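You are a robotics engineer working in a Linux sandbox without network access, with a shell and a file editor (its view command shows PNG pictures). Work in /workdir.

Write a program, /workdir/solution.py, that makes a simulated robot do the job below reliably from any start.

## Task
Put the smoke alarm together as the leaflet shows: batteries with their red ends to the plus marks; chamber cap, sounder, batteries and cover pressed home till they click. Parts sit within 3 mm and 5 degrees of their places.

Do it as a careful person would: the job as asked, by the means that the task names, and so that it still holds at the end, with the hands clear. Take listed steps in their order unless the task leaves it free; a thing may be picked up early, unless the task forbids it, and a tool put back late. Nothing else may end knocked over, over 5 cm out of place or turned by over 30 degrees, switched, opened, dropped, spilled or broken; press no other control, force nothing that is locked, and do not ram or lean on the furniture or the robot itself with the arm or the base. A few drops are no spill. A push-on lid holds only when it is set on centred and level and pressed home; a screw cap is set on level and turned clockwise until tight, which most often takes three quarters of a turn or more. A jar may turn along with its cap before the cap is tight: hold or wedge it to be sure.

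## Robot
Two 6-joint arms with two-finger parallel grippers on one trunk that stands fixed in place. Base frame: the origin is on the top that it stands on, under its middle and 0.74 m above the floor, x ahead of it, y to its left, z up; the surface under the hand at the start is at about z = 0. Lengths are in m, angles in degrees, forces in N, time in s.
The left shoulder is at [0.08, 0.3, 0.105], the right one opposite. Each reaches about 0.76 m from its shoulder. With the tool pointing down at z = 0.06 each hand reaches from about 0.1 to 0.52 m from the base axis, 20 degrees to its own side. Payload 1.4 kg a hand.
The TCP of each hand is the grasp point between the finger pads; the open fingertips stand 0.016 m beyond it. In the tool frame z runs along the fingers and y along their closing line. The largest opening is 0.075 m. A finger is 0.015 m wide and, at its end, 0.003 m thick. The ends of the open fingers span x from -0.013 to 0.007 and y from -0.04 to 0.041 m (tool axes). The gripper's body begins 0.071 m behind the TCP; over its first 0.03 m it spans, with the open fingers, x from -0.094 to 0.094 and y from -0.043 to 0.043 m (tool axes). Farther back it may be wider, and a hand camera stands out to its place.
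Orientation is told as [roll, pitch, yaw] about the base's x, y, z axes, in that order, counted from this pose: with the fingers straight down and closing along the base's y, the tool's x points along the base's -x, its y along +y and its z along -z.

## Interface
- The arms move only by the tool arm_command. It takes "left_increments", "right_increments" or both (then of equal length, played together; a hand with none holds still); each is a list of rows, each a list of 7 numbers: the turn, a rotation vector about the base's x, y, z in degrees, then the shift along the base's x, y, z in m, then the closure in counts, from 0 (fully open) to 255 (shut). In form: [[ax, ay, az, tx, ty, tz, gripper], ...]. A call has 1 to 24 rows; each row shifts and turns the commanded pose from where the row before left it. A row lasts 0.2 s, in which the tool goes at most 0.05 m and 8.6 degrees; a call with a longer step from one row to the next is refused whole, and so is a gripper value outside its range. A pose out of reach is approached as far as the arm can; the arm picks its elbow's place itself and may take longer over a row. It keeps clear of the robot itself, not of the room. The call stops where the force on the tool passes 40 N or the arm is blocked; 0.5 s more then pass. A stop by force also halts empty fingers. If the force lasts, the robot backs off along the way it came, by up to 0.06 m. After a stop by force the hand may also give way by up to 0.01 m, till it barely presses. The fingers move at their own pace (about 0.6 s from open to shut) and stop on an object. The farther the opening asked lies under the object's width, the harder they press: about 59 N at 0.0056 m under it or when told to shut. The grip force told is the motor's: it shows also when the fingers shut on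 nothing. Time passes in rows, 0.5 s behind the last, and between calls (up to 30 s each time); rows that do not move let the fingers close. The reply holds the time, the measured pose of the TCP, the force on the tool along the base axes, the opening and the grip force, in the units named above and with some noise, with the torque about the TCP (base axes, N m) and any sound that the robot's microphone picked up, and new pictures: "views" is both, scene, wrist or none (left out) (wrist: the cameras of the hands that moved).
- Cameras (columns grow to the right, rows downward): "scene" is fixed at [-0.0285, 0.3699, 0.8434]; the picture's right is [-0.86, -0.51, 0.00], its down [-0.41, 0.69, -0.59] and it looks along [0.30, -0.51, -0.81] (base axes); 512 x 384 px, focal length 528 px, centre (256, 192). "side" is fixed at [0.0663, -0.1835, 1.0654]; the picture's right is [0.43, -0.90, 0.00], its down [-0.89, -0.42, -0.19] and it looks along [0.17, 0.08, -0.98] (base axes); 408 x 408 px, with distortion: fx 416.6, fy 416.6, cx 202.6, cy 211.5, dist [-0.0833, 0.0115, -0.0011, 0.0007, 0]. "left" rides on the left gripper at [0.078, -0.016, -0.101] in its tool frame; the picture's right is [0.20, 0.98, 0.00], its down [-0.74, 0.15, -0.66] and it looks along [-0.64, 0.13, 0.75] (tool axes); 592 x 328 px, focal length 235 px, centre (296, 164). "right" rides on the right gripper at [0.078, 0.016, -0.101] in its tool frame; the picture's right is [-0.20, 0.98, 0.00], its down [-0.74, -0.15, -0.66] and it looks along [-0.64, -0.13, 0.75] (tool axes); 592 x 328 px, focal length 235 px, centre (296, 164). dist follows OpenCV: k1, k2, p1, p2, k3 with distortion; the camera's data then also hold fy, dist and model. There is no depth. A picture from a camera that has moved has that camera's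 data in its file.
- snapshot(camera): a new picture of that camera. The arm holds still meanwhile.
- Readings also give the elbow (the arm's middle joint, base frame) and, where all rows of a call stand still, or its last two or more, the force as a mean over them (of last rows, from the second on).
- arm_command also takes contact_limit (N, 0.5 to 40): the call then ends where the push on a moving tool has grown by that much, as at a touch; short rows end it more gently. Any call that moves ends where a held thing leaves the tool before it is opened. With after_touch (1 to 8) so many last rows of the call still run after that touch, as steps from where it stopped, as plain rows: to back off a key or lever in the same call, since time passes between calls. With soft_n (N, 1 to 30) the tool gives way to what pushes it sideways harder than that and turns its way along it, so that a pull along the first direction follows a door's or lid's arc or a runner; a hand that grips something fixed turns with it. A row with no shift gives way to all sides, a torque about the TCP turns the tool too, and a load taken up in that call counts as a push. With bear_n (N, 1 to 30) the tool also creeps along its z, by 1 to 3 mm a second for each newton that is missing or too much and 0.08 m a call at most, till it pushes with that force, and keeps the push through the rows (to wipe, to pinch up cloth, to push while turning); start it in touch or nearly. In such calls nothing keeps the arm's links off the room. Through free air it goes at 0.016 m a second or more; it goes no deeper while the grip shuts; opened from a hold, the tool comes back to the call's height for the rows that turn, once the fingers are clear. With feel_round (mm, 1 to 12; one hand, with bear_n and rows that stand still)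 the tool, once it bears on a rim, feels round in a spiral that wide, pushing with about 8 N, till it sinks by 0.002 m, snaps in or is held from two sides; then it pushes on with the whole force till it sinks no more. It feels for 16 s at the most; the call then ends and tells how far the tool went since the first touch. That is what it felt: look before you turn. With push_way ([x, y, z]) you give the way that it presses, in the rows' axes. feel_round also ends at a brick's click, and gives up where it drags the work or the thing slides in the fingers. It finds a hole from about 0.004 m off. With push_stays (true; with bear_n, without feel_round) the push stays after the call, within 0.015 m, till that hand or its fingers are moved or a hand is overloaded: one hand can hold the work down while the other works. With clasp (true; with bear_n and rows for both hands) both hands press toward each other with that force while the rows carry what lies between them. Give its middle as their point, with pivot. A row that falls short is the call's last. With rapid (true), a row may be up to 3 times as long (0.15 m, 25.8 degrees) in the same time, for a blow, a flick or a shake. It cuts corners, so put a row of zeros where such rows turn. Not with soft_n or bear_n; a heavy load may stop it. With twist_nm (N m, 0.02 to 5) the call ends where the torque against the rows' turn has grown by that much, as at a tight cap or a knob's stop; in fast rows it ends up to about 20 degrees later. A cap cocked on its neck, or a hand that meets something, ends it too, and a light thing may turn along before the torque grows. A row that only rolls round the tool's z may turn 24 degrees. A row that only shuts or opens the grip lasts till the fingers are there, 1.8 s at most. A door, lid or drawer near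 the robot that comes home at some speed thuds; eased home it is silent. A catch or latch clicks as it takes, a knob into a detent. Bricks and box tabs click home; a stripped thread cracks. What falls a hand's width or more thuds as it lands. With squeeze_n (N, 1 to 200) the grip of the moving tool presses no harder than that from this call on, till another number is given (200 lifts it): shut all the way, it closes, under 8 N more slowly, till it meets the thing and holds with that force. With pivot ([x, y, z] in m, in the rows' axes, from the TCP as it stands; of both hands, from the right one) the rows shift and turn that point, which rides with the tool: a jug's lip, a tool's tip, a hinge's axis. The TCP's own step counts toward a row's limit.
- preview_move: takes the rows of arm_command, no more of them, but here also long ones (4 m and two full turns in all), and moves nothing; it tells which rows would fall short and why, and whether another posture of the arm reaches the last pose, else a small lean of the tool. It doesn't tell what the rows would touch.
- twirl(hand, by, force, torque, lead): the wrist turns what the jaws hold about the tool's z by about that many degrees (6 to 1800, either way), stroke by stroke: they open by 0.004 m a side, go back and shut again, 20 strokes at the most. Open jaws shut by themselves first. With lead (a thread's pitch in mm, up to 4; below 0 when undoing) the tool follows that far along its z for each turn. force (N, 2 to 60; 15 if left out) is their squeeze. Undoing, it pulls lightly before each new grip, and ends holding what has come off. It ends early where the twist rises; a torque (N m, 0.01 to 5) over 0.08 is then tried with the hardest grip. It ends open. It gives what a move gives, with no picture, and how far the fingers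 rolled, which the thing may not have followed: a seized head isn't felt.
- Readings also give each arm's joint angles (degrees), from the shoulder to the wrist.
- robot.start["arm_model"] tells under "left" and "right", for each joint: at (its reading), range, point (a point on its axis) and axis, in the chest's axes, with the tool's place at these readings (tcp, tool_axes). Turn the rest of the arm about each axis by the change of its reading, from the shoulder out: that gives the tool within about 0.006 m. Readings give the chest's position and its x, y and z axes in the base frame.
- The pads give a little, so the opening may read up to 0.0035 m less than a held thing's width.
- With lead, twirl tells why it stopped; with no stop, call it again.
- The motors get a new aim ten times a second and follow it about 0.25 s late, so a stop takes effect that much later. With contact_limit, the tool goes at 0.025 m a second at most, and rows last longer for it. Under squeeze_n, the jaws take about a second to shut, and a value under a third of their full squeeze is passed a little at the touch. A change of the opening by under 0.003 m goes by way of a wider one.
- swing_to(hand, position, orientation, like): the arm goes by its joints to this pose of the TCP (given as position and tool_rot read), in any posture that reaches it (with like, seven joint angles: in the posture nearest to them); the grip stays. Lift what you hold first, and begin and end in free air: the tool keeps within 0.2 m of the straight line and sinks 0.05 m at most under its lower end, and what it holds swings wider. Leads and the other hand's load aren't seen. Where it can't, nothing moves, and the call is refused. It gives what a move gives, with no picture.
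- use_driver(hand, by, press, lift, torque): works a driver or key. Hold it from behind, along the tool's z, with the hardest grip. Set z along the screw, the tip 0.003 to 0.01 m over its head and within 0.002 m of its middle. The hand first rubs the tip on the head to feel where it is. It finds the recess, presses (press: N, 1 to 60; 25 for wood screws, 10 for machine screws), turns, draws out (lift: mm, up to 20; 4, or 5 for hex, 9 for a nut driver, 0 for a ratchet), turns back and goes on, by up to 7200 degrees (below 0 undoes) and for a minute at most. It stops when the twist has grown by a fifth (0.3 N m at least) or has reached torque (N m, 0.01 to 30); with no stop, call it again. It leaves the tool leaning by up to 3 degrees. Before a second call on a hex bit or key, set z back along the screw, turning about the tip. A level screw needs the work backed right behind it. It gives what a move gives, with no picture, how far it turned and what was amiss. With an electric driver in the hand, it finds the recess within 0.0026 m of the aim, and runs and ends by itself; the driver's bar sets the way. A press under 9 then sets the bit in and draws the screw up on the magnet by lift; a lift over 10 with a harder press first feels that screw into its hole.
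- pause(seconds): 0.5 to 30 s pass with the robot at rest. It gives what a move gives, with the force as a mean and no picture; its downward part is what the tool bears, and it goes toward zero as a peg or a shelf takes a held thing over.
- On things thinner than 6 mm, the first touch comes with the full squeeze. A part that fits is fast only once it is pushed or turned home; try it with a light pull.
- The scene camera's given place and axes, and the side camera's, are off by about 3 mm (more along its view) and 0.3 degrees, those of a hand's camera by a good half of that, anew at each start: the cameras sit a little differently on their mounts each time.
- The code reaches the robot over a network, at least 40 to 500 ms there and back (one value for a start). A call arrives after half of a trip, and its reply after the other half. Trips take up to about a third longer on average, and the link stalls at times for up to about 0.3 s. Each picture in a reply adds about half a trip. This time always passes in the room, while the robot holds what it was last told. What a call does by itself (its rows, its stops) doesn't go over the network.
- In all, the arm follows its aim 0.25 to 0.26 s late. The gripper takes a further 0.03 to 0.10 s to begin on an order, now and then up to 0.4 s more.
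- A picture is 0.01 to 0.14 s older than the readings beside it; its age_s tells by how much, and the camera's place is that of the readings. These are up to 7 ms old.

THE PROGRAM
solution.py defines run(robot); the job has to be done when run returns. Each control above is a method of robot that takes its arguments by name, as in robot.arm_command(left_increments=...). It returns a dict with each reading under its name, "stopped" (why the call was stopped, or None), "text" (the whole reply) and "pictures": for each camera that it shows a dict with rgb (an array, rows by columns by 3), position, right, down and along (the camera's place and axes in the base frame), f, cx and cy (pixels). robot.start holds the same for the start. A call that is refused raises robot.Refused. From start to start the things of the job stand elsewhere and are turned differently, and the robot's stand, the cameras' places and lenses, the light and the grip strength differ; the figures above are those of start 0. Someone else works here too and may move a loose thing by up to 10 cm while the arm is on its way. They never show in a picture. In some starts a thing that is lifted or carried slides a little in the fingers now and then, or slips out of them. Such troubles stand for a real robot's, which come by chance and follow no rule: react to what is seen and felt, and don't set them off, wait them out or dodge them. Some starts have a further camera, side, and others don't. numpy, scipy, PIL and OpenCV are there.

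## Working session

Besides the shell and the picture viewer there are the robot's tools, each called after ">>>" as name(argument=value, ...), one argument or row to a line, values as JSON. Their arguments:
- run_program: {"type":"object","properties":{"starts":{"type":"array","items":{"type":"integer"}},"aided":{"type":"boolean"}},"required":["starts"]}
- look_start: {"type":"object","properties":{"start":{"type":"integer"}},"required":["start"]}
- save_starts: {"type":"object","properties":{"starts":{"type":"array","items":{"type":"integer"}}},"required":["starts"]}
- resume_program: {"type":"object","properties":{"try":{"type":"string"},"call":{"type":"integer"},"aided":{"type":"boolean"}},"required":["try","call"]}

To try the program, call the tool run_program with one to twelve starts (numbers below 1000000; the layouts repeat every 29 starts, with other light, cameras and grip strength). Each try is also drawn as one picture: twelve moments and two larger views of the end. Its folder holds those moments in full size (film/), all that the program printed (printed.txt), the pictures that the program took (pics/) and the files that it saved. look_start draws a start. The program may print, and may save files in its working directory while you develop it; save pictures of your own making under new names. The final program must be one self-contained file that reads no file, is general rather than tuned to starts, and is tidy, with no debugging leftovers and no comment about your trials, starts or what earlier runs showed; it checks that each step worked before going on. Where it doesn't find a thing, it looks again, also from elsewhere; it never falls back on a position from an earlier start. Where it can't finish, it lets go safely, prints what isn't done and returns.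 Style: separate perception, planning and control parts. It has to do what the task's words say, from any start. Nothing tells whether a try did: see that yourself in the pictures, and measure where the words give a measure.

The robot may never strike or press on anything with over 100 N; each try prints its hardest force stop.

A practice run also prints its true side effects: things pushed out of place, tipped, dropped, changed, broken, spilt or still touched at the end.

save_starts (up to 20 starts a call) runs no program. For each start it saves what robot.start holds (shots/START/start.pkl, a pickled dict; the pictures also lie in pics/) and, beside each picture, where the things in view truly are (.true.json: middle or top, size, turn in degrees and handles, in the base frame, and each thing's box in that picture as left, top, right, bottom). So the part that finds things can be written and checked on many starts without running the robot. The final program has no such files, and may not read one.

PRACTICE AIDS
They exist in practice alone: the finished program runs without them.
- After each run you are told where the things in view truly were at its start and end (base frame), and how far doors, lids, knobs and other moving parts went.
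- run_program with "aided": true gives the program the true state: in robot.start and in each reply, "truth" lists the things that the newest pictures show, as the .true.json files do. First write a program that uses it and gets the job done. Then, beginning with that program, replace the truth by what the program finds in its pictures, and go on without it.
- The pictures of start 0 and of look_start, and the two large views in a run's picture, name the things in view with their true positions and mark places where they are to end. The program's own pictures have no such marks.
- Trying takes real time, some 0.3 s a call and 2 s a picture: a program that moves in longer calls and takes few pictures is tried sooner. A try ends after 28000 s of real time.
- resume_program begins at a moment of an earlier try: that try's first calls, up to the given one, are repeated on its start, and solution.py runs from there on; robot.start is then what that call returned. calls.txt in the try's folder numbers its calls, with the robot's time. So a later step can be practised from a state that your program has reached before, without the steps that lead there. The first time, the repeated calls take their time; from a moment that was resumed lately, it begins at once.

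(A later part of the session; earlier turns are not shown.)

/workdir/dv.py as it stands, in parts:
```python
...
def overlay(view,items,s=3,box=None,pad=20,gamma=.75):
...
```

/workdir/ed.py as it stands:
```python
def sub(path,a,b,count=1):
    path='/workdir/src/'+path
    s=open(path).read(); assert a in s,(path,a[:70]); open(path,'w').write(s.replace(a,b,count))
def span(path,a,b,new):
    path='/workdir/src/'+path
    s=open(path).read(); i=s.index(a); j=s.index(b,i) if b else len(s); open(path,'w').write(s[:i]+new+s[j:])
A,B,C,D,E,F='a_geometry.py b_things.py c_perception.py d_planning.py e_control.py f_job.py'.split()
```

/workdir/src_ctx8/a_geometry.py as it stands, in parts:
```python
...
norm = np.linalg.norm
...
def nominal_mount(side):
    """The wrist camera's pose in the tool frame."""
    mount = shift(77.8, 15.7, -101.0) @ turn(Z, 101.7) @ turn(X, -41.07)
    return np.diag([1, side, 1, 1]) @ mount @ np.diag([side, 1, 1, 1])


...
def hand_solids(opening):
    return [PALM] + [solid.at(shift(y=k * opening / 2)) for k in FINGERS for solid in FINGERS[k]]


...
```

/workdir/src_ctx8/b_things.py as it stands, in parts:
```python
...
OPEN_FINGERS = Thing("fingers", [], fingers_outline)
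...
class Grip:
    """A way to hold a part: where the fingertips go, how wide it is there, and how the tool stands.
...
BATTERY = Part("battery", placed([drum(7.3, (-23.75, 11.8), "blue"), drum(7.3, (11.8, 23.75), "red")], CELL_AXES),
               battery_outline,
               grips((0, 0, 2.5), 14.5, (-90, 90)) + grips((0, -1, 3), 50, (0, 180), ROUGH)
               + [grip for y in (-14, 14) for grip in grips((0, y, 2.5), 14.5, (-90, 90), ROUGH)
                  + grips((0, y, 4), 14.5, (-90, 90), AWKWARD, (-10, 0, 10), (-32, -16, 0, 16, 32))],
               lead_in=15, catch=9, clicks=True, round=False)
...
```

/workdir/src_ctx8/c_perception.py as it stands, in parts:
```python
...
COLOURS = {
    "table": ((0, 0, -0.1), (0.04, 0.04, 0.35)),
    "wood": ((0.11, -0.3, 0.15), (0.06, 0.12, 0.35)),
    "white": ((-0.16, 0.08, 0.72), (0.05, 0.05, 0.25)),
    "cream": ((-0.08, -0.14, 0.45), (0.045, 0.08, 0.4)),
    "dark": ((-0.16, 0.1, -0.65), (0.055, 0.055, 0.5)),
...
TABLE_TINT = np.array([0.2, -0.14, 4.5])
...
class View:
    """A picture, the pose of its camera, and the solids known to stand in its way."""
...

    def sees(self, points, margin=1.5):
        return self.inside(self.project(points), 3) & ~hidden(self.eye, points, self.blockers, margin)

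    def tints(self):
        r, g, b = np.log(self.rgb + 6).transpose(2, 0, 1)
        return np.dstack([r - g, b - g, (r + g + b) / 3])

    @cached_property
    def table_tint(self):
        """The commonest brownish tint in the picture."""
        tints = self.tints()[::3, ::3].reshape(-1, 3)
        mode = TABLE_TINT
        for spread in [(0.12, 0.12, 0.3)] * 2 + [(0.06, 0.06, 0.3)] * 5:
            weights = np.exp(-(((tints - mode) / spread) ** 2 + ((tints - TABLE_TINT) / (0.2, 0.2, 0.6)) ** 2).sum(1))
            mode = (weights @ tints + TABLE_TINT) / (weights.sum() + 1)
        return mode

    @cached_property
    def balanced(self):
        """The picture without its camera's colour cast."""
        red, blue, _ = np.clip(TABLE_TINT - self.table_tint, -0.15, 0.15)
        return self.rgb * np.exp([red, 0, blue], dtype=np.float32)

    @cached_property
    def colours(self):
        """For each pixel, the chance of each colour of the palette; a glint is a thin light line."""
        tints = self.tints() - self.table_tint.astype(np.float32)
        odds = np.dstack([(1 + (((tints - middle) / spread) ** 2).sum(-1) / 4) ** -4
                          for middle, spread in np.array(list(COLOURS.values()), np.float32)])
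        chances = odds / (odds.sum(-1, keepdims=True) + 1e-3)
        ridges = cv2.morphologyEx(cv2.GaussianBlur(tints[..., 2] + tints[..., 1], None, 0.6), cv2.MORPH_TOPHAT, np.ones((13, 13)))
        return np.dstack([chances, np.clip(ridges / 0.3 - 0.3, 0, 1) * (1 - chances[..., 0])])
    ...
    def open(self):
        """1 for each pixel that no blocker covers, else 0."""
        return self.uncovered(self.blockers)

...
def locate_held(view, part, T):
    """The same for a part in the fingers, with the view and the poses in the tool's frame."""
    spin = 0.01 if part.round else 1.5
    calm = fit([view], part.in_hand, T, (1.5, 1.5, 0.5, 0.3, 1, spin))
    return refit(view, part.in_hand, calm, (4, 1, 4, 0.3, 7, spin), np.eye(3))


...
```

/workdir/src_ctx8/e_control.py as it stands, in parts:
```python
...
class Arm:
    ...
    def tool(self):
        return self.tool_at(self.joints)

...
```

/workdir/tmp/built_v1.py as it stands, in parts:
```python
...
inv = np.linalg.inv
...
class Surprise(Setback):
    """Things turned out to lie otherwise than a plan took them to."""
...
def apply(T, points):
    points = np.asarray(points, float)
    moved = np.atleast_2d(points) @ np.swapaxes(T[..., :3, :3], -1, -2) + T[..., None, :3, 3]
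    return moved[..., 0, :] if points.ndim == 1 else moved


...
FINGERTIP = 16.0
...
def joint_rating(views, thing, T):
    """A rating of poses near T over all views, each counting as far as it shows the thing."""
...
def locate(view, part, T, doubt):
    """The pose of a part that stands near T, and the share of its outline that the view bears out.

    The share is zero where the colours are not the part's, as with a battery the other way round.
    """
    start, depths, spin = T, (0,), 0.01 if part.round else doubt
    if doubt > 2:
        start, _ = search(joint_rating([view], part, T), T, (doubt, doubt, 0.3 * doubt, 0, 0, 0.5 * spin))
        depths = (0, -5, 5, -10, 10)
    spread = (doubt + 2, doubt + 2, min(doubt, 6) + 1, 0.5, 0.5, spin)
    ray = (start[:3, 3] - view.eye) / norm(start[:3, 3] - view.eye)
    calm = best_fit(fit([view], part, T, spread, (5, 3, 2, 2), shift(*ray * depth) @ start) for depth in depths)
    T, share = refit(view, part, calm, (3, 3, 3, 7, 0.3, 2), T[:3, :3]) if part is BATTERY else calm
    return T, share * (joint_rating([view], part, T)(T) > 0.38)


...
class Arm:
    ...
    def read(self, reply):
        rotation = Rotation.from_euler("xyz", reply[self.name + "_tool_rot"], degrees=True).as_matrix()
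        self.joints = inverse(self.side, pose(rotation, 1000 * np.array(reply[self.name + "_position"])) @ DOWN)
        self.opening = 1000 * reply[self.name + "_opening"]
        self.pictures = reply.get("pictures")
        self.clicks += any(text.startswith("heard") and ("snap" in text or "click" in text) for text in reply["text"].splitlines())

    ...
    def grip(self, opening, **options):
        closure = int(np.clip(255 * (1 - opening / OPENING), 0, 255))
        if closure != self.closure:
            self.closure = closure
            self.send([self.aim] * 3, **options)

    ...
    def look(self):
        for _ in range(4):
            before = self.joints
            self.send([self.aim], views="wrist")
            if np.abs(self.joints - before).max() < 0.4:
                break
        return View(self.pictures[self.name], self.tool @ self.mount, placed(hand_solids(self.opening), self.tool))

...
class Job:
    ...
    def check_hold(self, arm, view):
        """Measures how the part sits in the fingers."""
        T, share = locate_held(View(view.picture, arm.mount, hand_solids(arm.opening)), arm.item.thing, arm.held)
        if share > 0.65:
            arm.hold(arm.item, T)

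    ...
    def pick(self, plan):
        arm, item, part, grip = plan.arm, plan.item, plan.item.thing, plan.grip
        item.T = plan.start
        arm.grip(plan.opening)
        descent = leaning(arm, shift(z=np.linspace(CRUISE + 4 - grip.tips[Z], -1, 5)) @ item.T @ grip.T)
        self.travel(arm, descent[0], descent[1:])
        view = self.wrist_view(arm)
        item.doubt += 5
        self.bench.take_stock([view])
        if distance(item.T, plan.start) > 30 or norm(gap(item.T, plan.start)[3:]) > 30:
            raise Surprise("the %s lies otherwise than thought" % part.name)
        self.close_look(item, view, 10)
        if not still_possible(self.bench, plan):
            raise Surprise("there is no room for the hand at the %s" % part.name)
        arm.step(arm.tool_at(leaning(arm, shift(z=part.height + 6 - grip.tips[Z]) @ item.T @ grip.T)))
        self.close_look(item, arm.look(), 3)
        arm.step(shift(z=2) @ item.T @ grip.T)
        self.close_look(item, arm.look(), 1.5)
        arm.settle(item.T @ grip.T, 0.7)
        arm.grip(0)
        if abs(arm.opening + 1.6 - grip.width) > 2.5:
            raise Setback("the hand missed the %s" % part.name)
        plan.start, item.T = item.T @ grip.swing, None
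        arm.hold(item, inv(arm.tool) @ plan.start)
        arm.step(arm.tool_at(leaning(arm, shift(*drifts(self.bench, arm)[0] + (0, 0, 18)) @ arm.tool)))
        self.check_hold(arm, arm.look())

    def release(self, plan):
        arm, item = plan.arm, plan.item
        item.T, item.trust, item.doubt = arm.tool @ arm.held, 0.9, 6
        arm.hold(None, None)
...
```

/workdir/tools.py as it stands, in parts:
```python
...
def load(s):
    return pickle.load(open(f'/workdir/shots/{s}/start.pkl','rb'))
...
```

```bash
cd /workdir && cat > e1.py <<'E'
from ed import *
span(C,'''    @cached_property
    def table_tint(self):''','''    @cached_property
    def balanced''','''    @cached_property
    def table_tint(self):
        """The brownish tint that accounts for most of the picture, as the table's along with the base's wood."""
        tints = self.tints()[::5, ::5].reshape(-1, 3)

        def likeness(middles, spread):
            return np.exp(-(((tints - middles[..., None, :]) / spread) ** 2).sum(-1))

        casts = np.mgrid[-0.24:0.25:0.04, -0.24:0.25:0.04, 0.1:1].reshape(3, -1).T
        table, wood = (likeness(TABLE_TINT + casts + offset, (0.05, 0.06, 0.5)).mean(1) for offset in (0, COLOURS["wood"][0]))
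        mode = TABLE_TINT + casts[np.argmax((table ** 0.5 + 0.7 * wood ** 0.5) * np.exp(-2 * norm(casts, axis=1) ** 2))]
        for _ in range(5):
            weights = likeness(mode, (0.06, 0.06, 0.3)) * likeness(TABLE_TINT, (0.3, 0.3, 0.6))
            mode = (weights @ tints + mode) / (weights.sum() + 1)
        return mode

''')
E
cat ed.py; python3 e1.py; sed -n '/def table_tint/,/def colours/p' src/c_perception.py
cat > r3.py <<'E'
from dv import *
import importlib.util
def pic(f):
    p=json.load(open(f[:-4]+'.json'));p['rgb']=np.ascontiguousarray(cv2.imread(f)[...,::-1]);return p
def old(v):
    tints = v.tints()[::3, ::3].reshape(-1, 3)
    mode = TABLE_TINT
    for spread in [(0.12, 0.12, 0.3)] * 2 + [(0.06, 0.06, 0.3)] * 5:
        weights = np.exp(-(((tints - mode) / spread) ** 2 + ((tints - TABLE_TINT) / (0.2, 0.2, 0.6)) ** 2).sum(1))
        mode = (weights @ tints + TABLE_TINT) / (weights.sum() + 1)
    return mode
rng=np.random.default_rng(int(sys.argv[1]))
bad=[0,0];n=0;t0=time.time();D=[]
for d in sorted(glob.glob('/workdir/runs/030_start*')+glob.glob('/workdir/runs/029_start*'))[int(sys.argv[1])::2]:
    for h in ('left','right','scene','side'):
        fs=sorted(glob.glob(d+'/pics/*_%s.png'%h))[:90]
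        if len(fs)<2: continue
        ps=[pic(f) for f in fs]
        t=np.array([View(p).table_tint for p in ps]);m=np.median(t,0)
        dev=np.abs(t-m)[:,:2].max(1)
        if dev.max()>.04: print(d[-12:],h,m,'n>0.04',(dev>.04).sum(),[fs[k][-14:] for k in np.flatnonzero(dev>.04)][:4])
        for k in rng.permutation(len(ps))[:25]:
            D.append(View(ps[k]).table_tint-old(View(ps[k])))
            a=rng.uniform(-1,1);target=np.array([.18+.14*a+rng.normal()*.03,-.13-.15*a+rng.normal()*.03]);c=target-m[:2];g=rng.uniform(4.3,4.85)-m[2]
            p=dict(ps[k]);p['rgb']=np.clip(p['rgb']*np.exp(np.array([c[0],0,c[1]])*1.05+g-c.sum()/3),0,255)
            e=[np.abs(x[:2]-target).max() for x in (old(View(p)),View(p).table_tint)];n+=1
            for j in (0,1): bad[j]+=e[j]>.06
            if e[1]>.06: print('  synth',fs[k][-32:],target,View(p).table_tint)
print(n,'bad old/new',bad,'diff',np.median(D,0),np.percentile(np.abs(D),95,axis=0),time.time()-t0)
E
python3 r3.py 0 & python3 r3.py 1; wait
```

```text
def sub(path,a,b,count=1):
    path='/workdir/src/'+path
    s=open(path).read(); assert a in s,(path,a[:70]); open(path,'w').write(s.replace(a,b,count))
def span(path,a,b,new):
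    path='/workdir/src/'+path
    s=open(path).read(); i=s.index(a); j=s.index(b,i) if b else len(s); open(path,'w').write(s[:i]+new+s[j:])
A,B,C,D,E,F='a_geometry.py b_things.py c_perception.py d_planning.py e_control.py f_job.py'.split()
    def table_tint(self):
        """The brownish tint that accounts for most of the picture, as the table's along with the base's wood."""
        tints = self.tints()[::5, ::5].reshape(-1, 3)

        def likeness(middles, spread):
            return np.exp(-(((tints - middles[..., None, :]) / spread) ** 2).sum(-1))

        casts = np.mgrid[-0.24:0.25:0.04, -0.24:0.25:0.04, 0.1:1].reshape(3, -1).T
        table, wood = (likeness(TABLE_TINT + casts + offset, (0.05, 0.06, 0.5)).mean(1) for offset in (0, COLOURS["wood"][0]))
        mode = TABLE_TINT + casts[np.argmax((table ** 0.5 + 0.7 * wood ** 0.5) * np.exp(-2 * norm(casts, axis=1) ** 2))]
        for _ in range(5):
            weights = likeness(mode, (0.06, 0.06, 0.3)) * likeness(TABLE_TINT, (0.3, 0.3, 0.6))
            mode = (weights @ tints + mode) / (weights.sum() + 1)
        return mode

    @cached_property
    def balanced(self):
        """The picture without its camera's colour cast."""
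        red, blue, _ = np.clip(TABLE_TINT - self.table_tint, -0.15, 0.15)
        return self.rgb * np.exp([red, 0, blue], dtype=np.float32)

    @cached_property
    def colours(self):
  synth /029_start117/pics/003_scene.png [ 0.33 -0.28] [ 0.17 -0.15  4.6 ]
/029_start70 right [ 0.2  -0.2   4.82] n>0.04 1 ['/022_right.png']
030_start319 left [ 0.17 -0.05  4.43] n>0.04 1 ['s/000_left.png']
  synth s/030_start319/pics/000_left.png [ 0.27 -0.25] [ 0.16 -0.2   4.98]
  synth /030_start319/pics/142_right.png [ 0.06 -0.02] [-0.05  0.03  4.72]
  synth s/030_start319/pics/000_side.png [ 0.28 -0.25] [ 0.12 -0.14  4.91]
395 bad old/new [np.int64(41), np.int64(4)] diff [-0. -0.  0.] [0.15 0.11 0.53] 115.09871745109558
  synth /029_start205/pics/420_scene.png [ 0.27 -0.23] [ 0.13 -0.15  4.88]
029_start205 side [ 0.15 -0.09  4.68] n>0.04 2 ['s/000_side.png', 's/004_side.png']
  synth s/029_start205/pics/004_side.png [ 0.3  -0.26] [ 0.21 -0.19  4.7 ]
  synth s/029_start205/pics/000_side.png [ 0.23 -0.2 ] [ 0.14 -0.13  4.65]
  synth s/030_start320/pics/005_side.png [ 0.21 -0.25] [ 0.06 -0.14  4.85]
  synth /030_start328/pics/243_right.png [ 0.15 -0.06] [0.01 0.02 4.91]
  synth /030_start328/pics/238_scene.png [ 0.29 -0.25] [ 0.14 -0.16  4.85]
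  synth /030_start328/pics/589_scene.png [ 0.32 -0.22] [ 0.18 -0.14  4.9 ]
  synth /030_start328/pics/604_scene.png [ 0.22 -0.22] [ 0.08 -0.14  4.87]
  synth s/030_start328/pics/590_side.png [ 0.33 -0.23] [ 0.17 -0.11  4.97]
  synth s/030_start328/pics/584_side.png [ 0.24 -0.25] [ 0.07 -0.13  4.96]
  synth s/030_start328/pics/465_side.png [ 0.23 -0.23] [ 0.07 -0.12  4.96]
  synth s/030_start328/pics/545_side.png [ 0.18 -0.11] [0.02 0.01 4.94]
  synth s/030_start330/pics/000_side.png [ 0.33 -0.25] [ 0.19 -0.16  4.98]
442 bad old/new [np.int64(41), np.int64(13)] diff [-0.  0.  0.] [0.01 0.01 0.03] 126.72881841659546
```

```bash
cd /workdir && rm -f tmp/a.png; python3 - <<'E'
import cv2,numpy as np
d='runs/030_start325/pics/'
ns=[218,220,222,232,235,237,248,259,261,272,282,285,298,309,386,397,407,412,423,425]
ims=[]
for n in ns:
    im=cv2.imread(d+'%03d_left.png'%n)[60:260,190:400];im=cv2.resize(im,None,fx=1.5,fy=1.5,interpolation=cv2.INTER_CUBIC)
    cv2.putText(im,str(n),(3,18),0,.6,(0,255,255),2);ims.append(im)
cv2.imwrite('tmp/a.png',np.vstack([np.hstack(ims[k:k+5]) for k in range(0,20,5)]))
E
```

```text
(no output)
```

View /workdir/tmp/a.png

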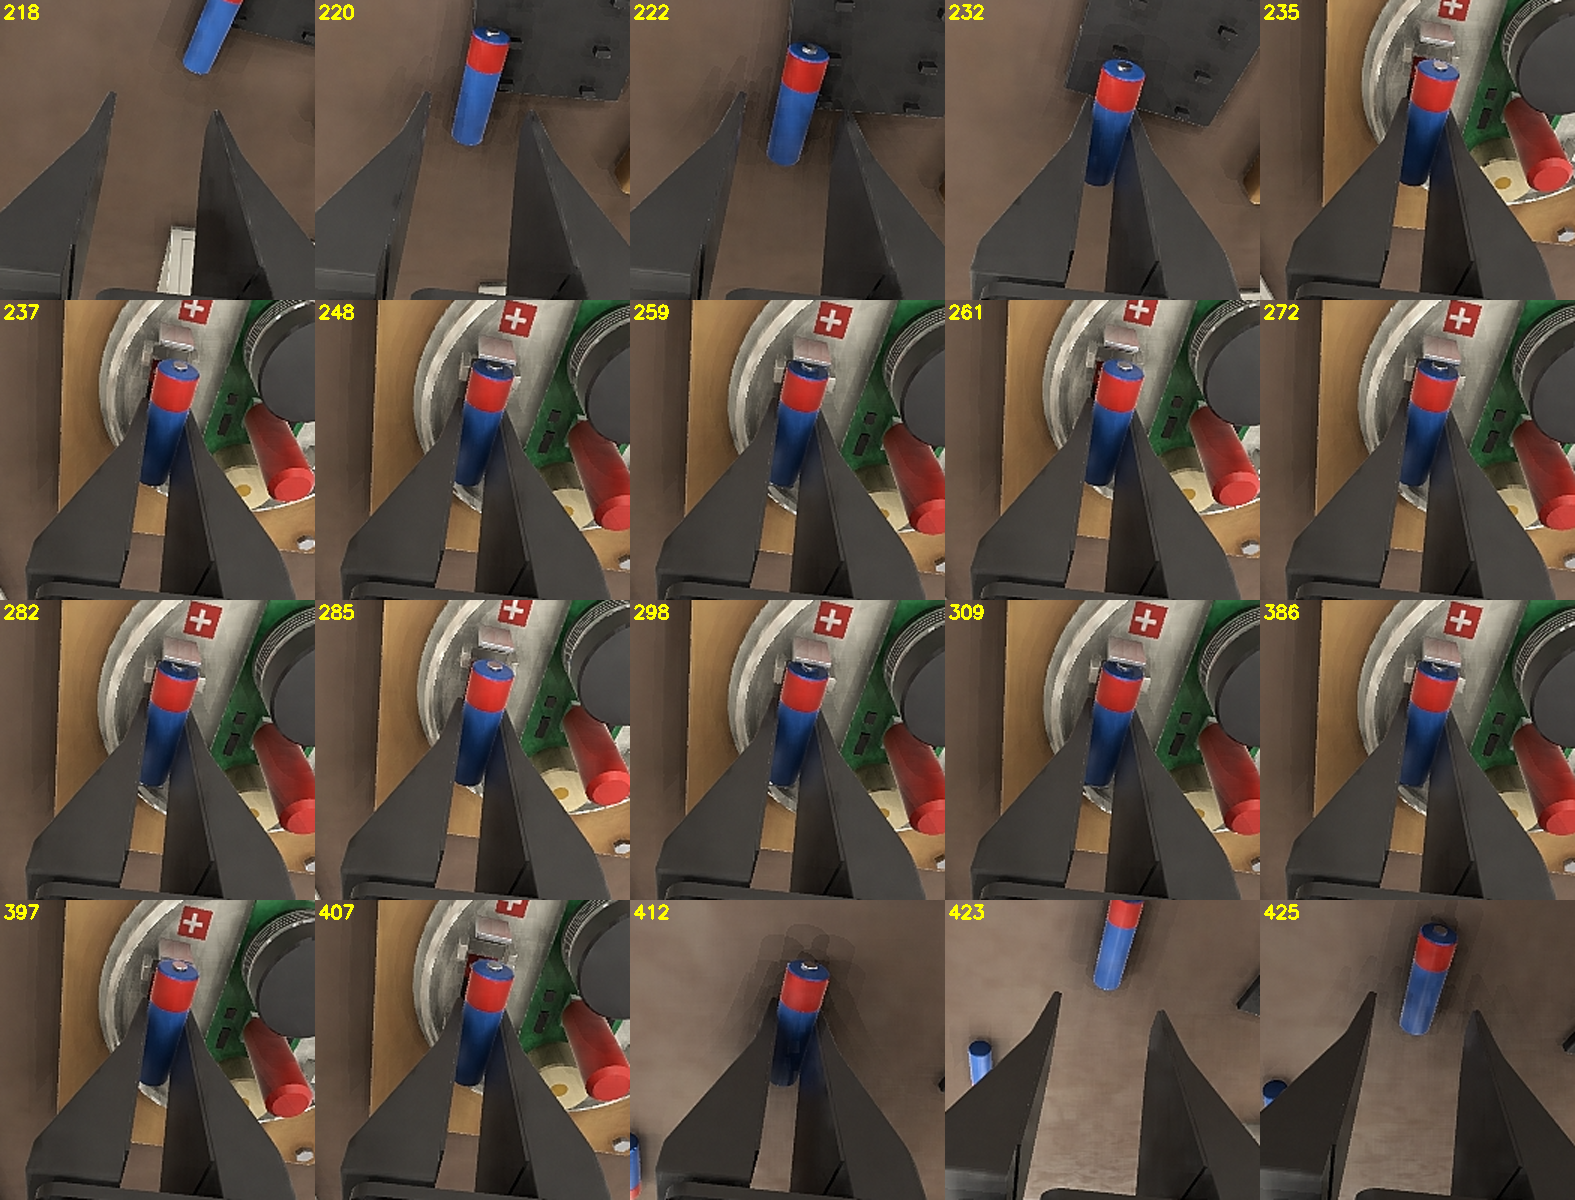

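```bash
cd /workdir && rm -f tmp/a.png; cat > r4.py <<'E'
from devrun import *
def pic(f):
    p=json.load(open(f[:-4]+'.json'));p['rgb']=np.ascontiguousarray(cv2.imread(f)[...,::-1]);return p
d='runs/030_start325/pics/'
mount=nominal_mount(-1)
vs=[View(pic(d+'%03d_left.png'%n),mount) for n in (9,13,19,23)]
f,sh=fit(vs, OPEN_FINGERS, np.eye(4), (2, 2, 2, 0.1, 0.1, 0.1), (9, 6, 4, 2.5, 2));mount=inv(f)@mount
ims=[]
for n in (232,237,259,397,412,430,437,451):
    v=View(pic(d+'%03d_left.png'%n),mount,hand_solids(13))
    R=[]
    for pitch in range(-40,41,10):
        for yaw in (-90,90):
            g=Grip((0,0,2.5),14.5,yaw,pitch,0,0,0,0)
            T,sh=locate_held(v,BATTERY,inv(g.T));R.append((sh,pitch,yaw,T))
    R.sort(key=lambda r:-r[0])
    print(n,[('%.2f'%sh,p,y,T[:3,3].round(1),np.degrees(np.arcsin(T[2,1])).round(1)) for sh,p,y,T in R[:4]])
    C=View(v.picture).T;tool=C@inv(mount);print('   tool z axis',tool[:3,2],'battery axis',(tool@R[0][3])[:3,1])
    ims.append(overlay(v,[(BATTERY,R[0][3])],3,(230,70,370,230)))
cv2.imwrite('tmp/a.png',np.vstack([np.hstack(ims[:4]),np.hstack(ims[4:])])[...,::-1])
E
python3 r4.py
```

```text
232 [('0.87', 20, 90, array([ 1.1,  0.7, 11.9]), np.float64(-1.1)), ('0.85', -20, 90, array([ 0.8,  0.7, 11.9]), np.float64(-1.9)), ('0.85', 10, 90, array([ 1. ,  0.6, 12. ]), np.float64(-1.3)), ('0.83', -10, 90, array([ 0.9,  0.7, 11.9]), np.float64(-1.8))]
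   tool z axis [ 0.02  0.01 -1.  ] battery axis [ 1.   -0.02  0.04]
237 [('0.89', -20, 90, array([ 0.5,  0.5, 12.2]), np.float64(-2.4)), ('0.85', -10, 90, array([ 0.6,  0.6, 12.1]), np.float64(-2.1)), ('0.85', 0, 90, array([ 0.6,  0.7, 12.2]), np.float64(-2.0)), ('0.85', 10, 90, array([ 0.5,  0.9, 12.6]), np.float64(-1.7))]
   tool z axis [ 0.02 -0.01 -1.  ] battery axis [0.04 1.   0.03]
259 [('0.80', -10, 90, array([-0.1,  0.7, 12.7]), np.float64(-2.9)), ('0.80', 0, 90, array([ 0.1,  0.8, 12.8]), np.float64(-2.4)), ('0.80', 10, 90, array([ 0.3,  0.7, 12.5]), np.float64(-2.3)), ('0.53', 20, 90, array([ 4.3,  0.8, 18.5]), np.float64(19.7))]
   tool z axis [ 0.04 -0.02 -1.  ] battery axis [0.03 1.   0.03]
397 [('0.85', -20, 90, array([ 0. ,  0.6, 12.7]), np.float64(-2.5)), ('0.85', -10, 90, array([ 0.3,  0.7, 12.6]), np.float64(-2.1)), ('0.85', 0, 90, array([ 0.5,  0.7, 12.5]), np.float64(-1.7)), ('0.83', 10, 90, array([ 0.5,  0.7, 12.5]), np.float64(-1.5))]
   tool z axis [ 0.03 -0.03 -1.  ] battery axis [0.03 1.   0.02]
412 [('0.91', -10, 90, array([ 0.5,  0.7, 12.1]), np.float64(-2.2)), ('0.91', 0, 90, array([ 0.6,  0.7, 12.1]), np.float64(-2.0)), ('0.91', 10, 90, array([ 0.7,  0.7, 11.9]), np.float64(-1.9)), ('0.89', -20, 90, array([ 0.5,  0.7, 12.1]), np.float64(-2.1))]
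   tool z axis [ 0.04  0.03 -1.  ] battery axis [-0.02 -1.    0.01]
430 [('0.94', -10, 90, array([ 3. ,  0.6, 20.1]), np.float64(8.7)), ('0.94', 0, 90, array([ 3.1,  0.5, 20. ]), np.float64(8.8)), ('0.90', -20, 90, array([ 2.9,  0.5, 20.2]), np.float64(8.5)), ('0.90', 20, 90, array([ 3.4,  0.6, 19.8]), np.float64(9.2))]
   tool z axis [ 0.03 -0.18 -0.98] battery axis [-0.03 -1.    0.03]
437 [('0.96', -10, 90, array([ 3. ,  0.5, 20.1]), np.float64(8.5)), ('0.96', 0, 90, array([ 3. ,  0.5, 20.1]), np.float64(8.6)), ('0.96', 20, 90, array([ 3.2,  0.7, 20. ]), np.float64(9.0)), ('0.96', 30, 90, array([ 3.3,  0.6, 19.8]), np.float64(9.0))]
   tool z axis [ 0.03  0.17 -0.98] battery axis [0.03 1.   0.03]
451 [('0.81', 0, 90, array([ 0.9,  0.7, 22.5]), np.float64(7.0)), ('0.81', 20, 90, array([ 2.7,  0.8, 20.7]), np.float64(8.6)), ('0.73', 10, 90, array([ 4.2,  0.4, 18.7]), np.float64(9.5)), ('0.53', 10, -90, array([ 1.3,  0.2, 18.3]), np.float64(-10.3))]
   tool z axis [ 0.04  0.18 -0.98] battery axis [0.04 1.   0.06]
```

View /workdir/tmp/a.png

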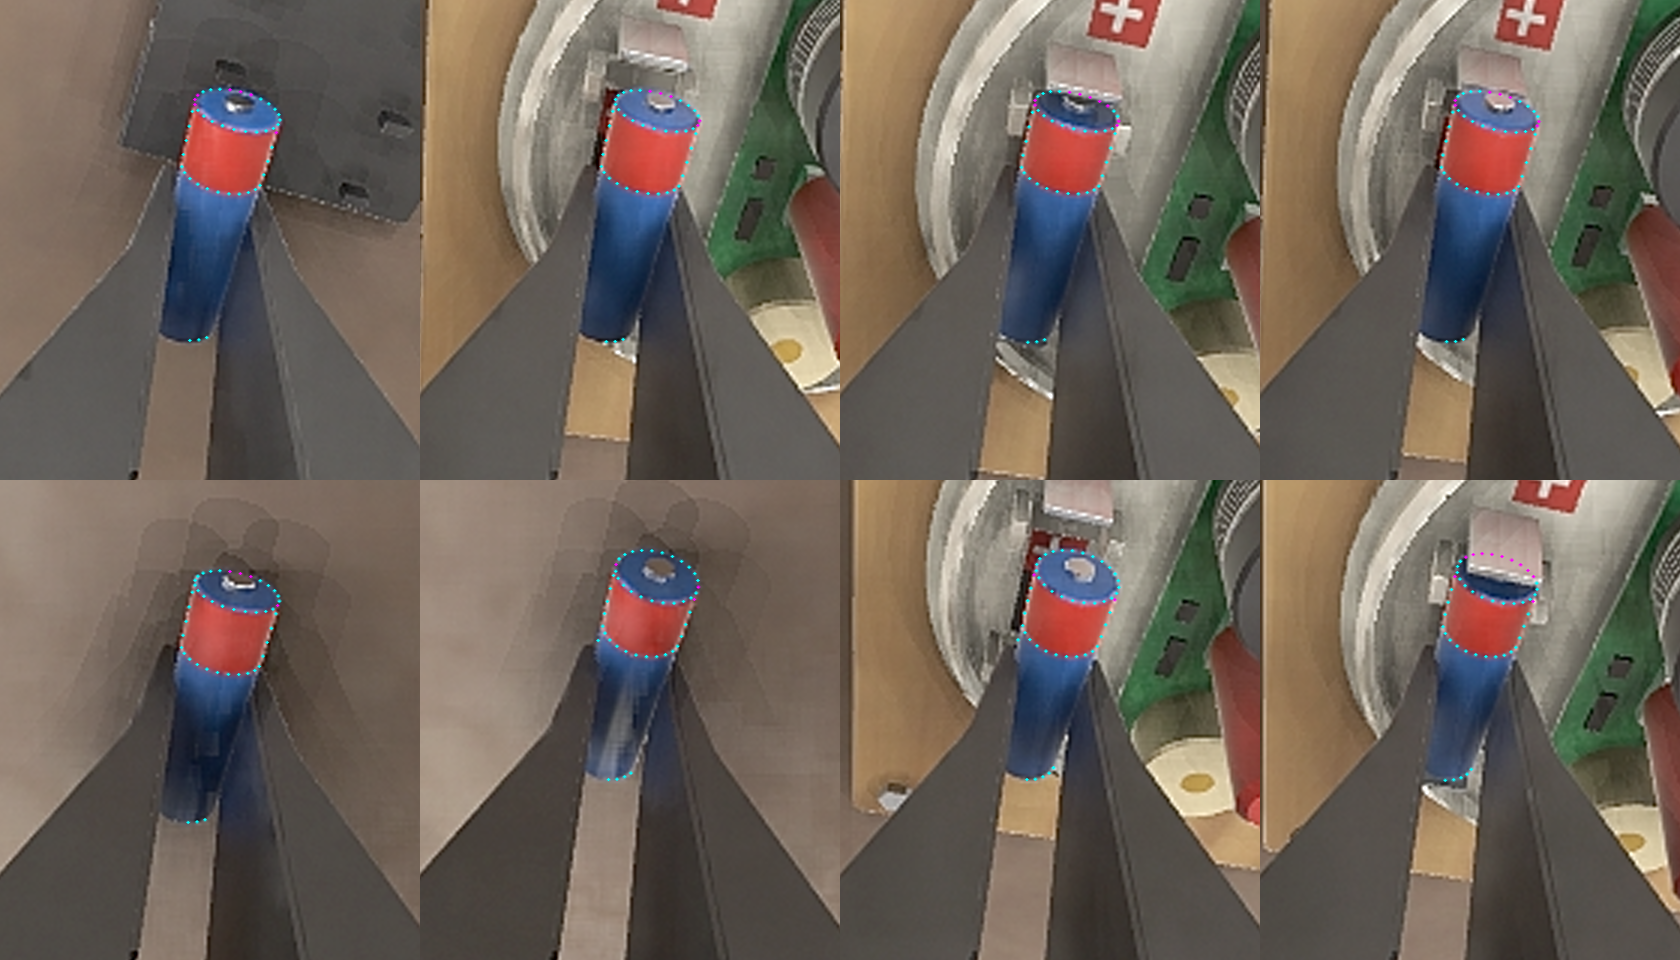

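```bash
cd /workdir && cat > e1.py <<'E'
from ed import *
span(C,'''    @cached_property
    def table_tint(self):''','''    @cached_property
    def balanced''','''    @cached_property
    def table_tint(self):
        """The tint of the table: the one that, with the wood and the greys that go with it, accounts for most of the picture."""
        tints = self.tints()[::6, ::6].reshape(-1, 3)

        def likeness(middles, spread):
            return np.exp(-(((tints - middles[..., None, :]) / spread) ** 2).sum(-1))

        casts = np.mgrid[-0.24:0.25:0.04, -0.24:0.25:0.04, 0.1:1].reshape(3, -1).T
        table, wood, grey = (likeness(TABLE_TINT + casts + COLOURS[name][0], (0.05, 0.06, depth)).mean(1) ** 0.5
                             for name, depth in (("table", 0.5), ("wood", 0.5), ("white", 9)))
        mode = TABLE_TINT + casts[np.argmax((table + 0.7 * wood + 0.7 * grey) * np.exp(-2 * norm(casts, axis=1) ** 2))]
        for _ in range(5):
            weights = likeness(mode, (0.05, 0.05, 0.3)) * likeness(TABLE_TINT, (9, 9, 0.6))
            mode = (weights @ tints + mode) / (weights.sum() + 1)
        return mode

''')
E
python3 e1.py; python3 r3.py 0 & python3 r3.py 1; wait
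```

```text
395 bad old/new [np.int64(42), np.int64(0)] diff [ 0. -0. -0.] [0.   0.   0.02] 113.14685606956482
442 bad old/new [np.int64(40), np.int64(0)] diff [-0.  0.  0.] [0.   0.   0.03] 124.01062369346619
```

```bash
cd /workdir && cat > e1.py <<'E'
from ed import *
sub(C,"np.clip(TABLE_TINT - self.table_tint, -0.15, 0.15)","TABLE_TINT - self.table_tint")
sub(C,'''    The share is zero where the colours are not the part's, as with a battery the other way round.
''','''    While the doubt is great, the share is zero where the colours are not the part's, as with a battery the other way round.
''')
sub(C,"share * (joint_rating([view], part, T)(T) > 0.38)","share * (doubt < 5 or joint_rating([view], part, T)(T) > 0.38)")
sub(F,'''        self.check_hold(arm, arm.look())

    def release''','''        self.check_hold(arm, arm.look())
        if plan.final and apply(inv(arm.held), (3, 0, FINGERTIP))[Z] < grip.tips[Z] - 3.5:
            raise Surprise("the %s sits too deep in the fingers" % part.name)

    def release''')
E
python3 e1.py
cat > summ.py <<'E'
import sys,glob,re
for d in sorted(glob.glob('/workdir/runs/%s_start*'%sys.argv[1]),key=lambda d:int(d.split('start')[-1])):
    t=open(d+'/dev.txt').read();s=int(d.split('start')[-1])
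    print(s,'L%d'%(s%29),'DONE' if '\nDONE' in t else 'FAIL','snaps',t.count('heard: snap'),'relays',t.count('RELAY'),re.findall(r'END calls (\d+)',t),[re.sub(r'Setback: (the )?','',l).strip()[:60] for l in t.split('\n') if 'Setback:' in l][:8],[l.strip()[:110] for l in t.split('\n') if l.startswith('   !') and 'snap' not in l][:4])
E
```

```text
(no output)
```

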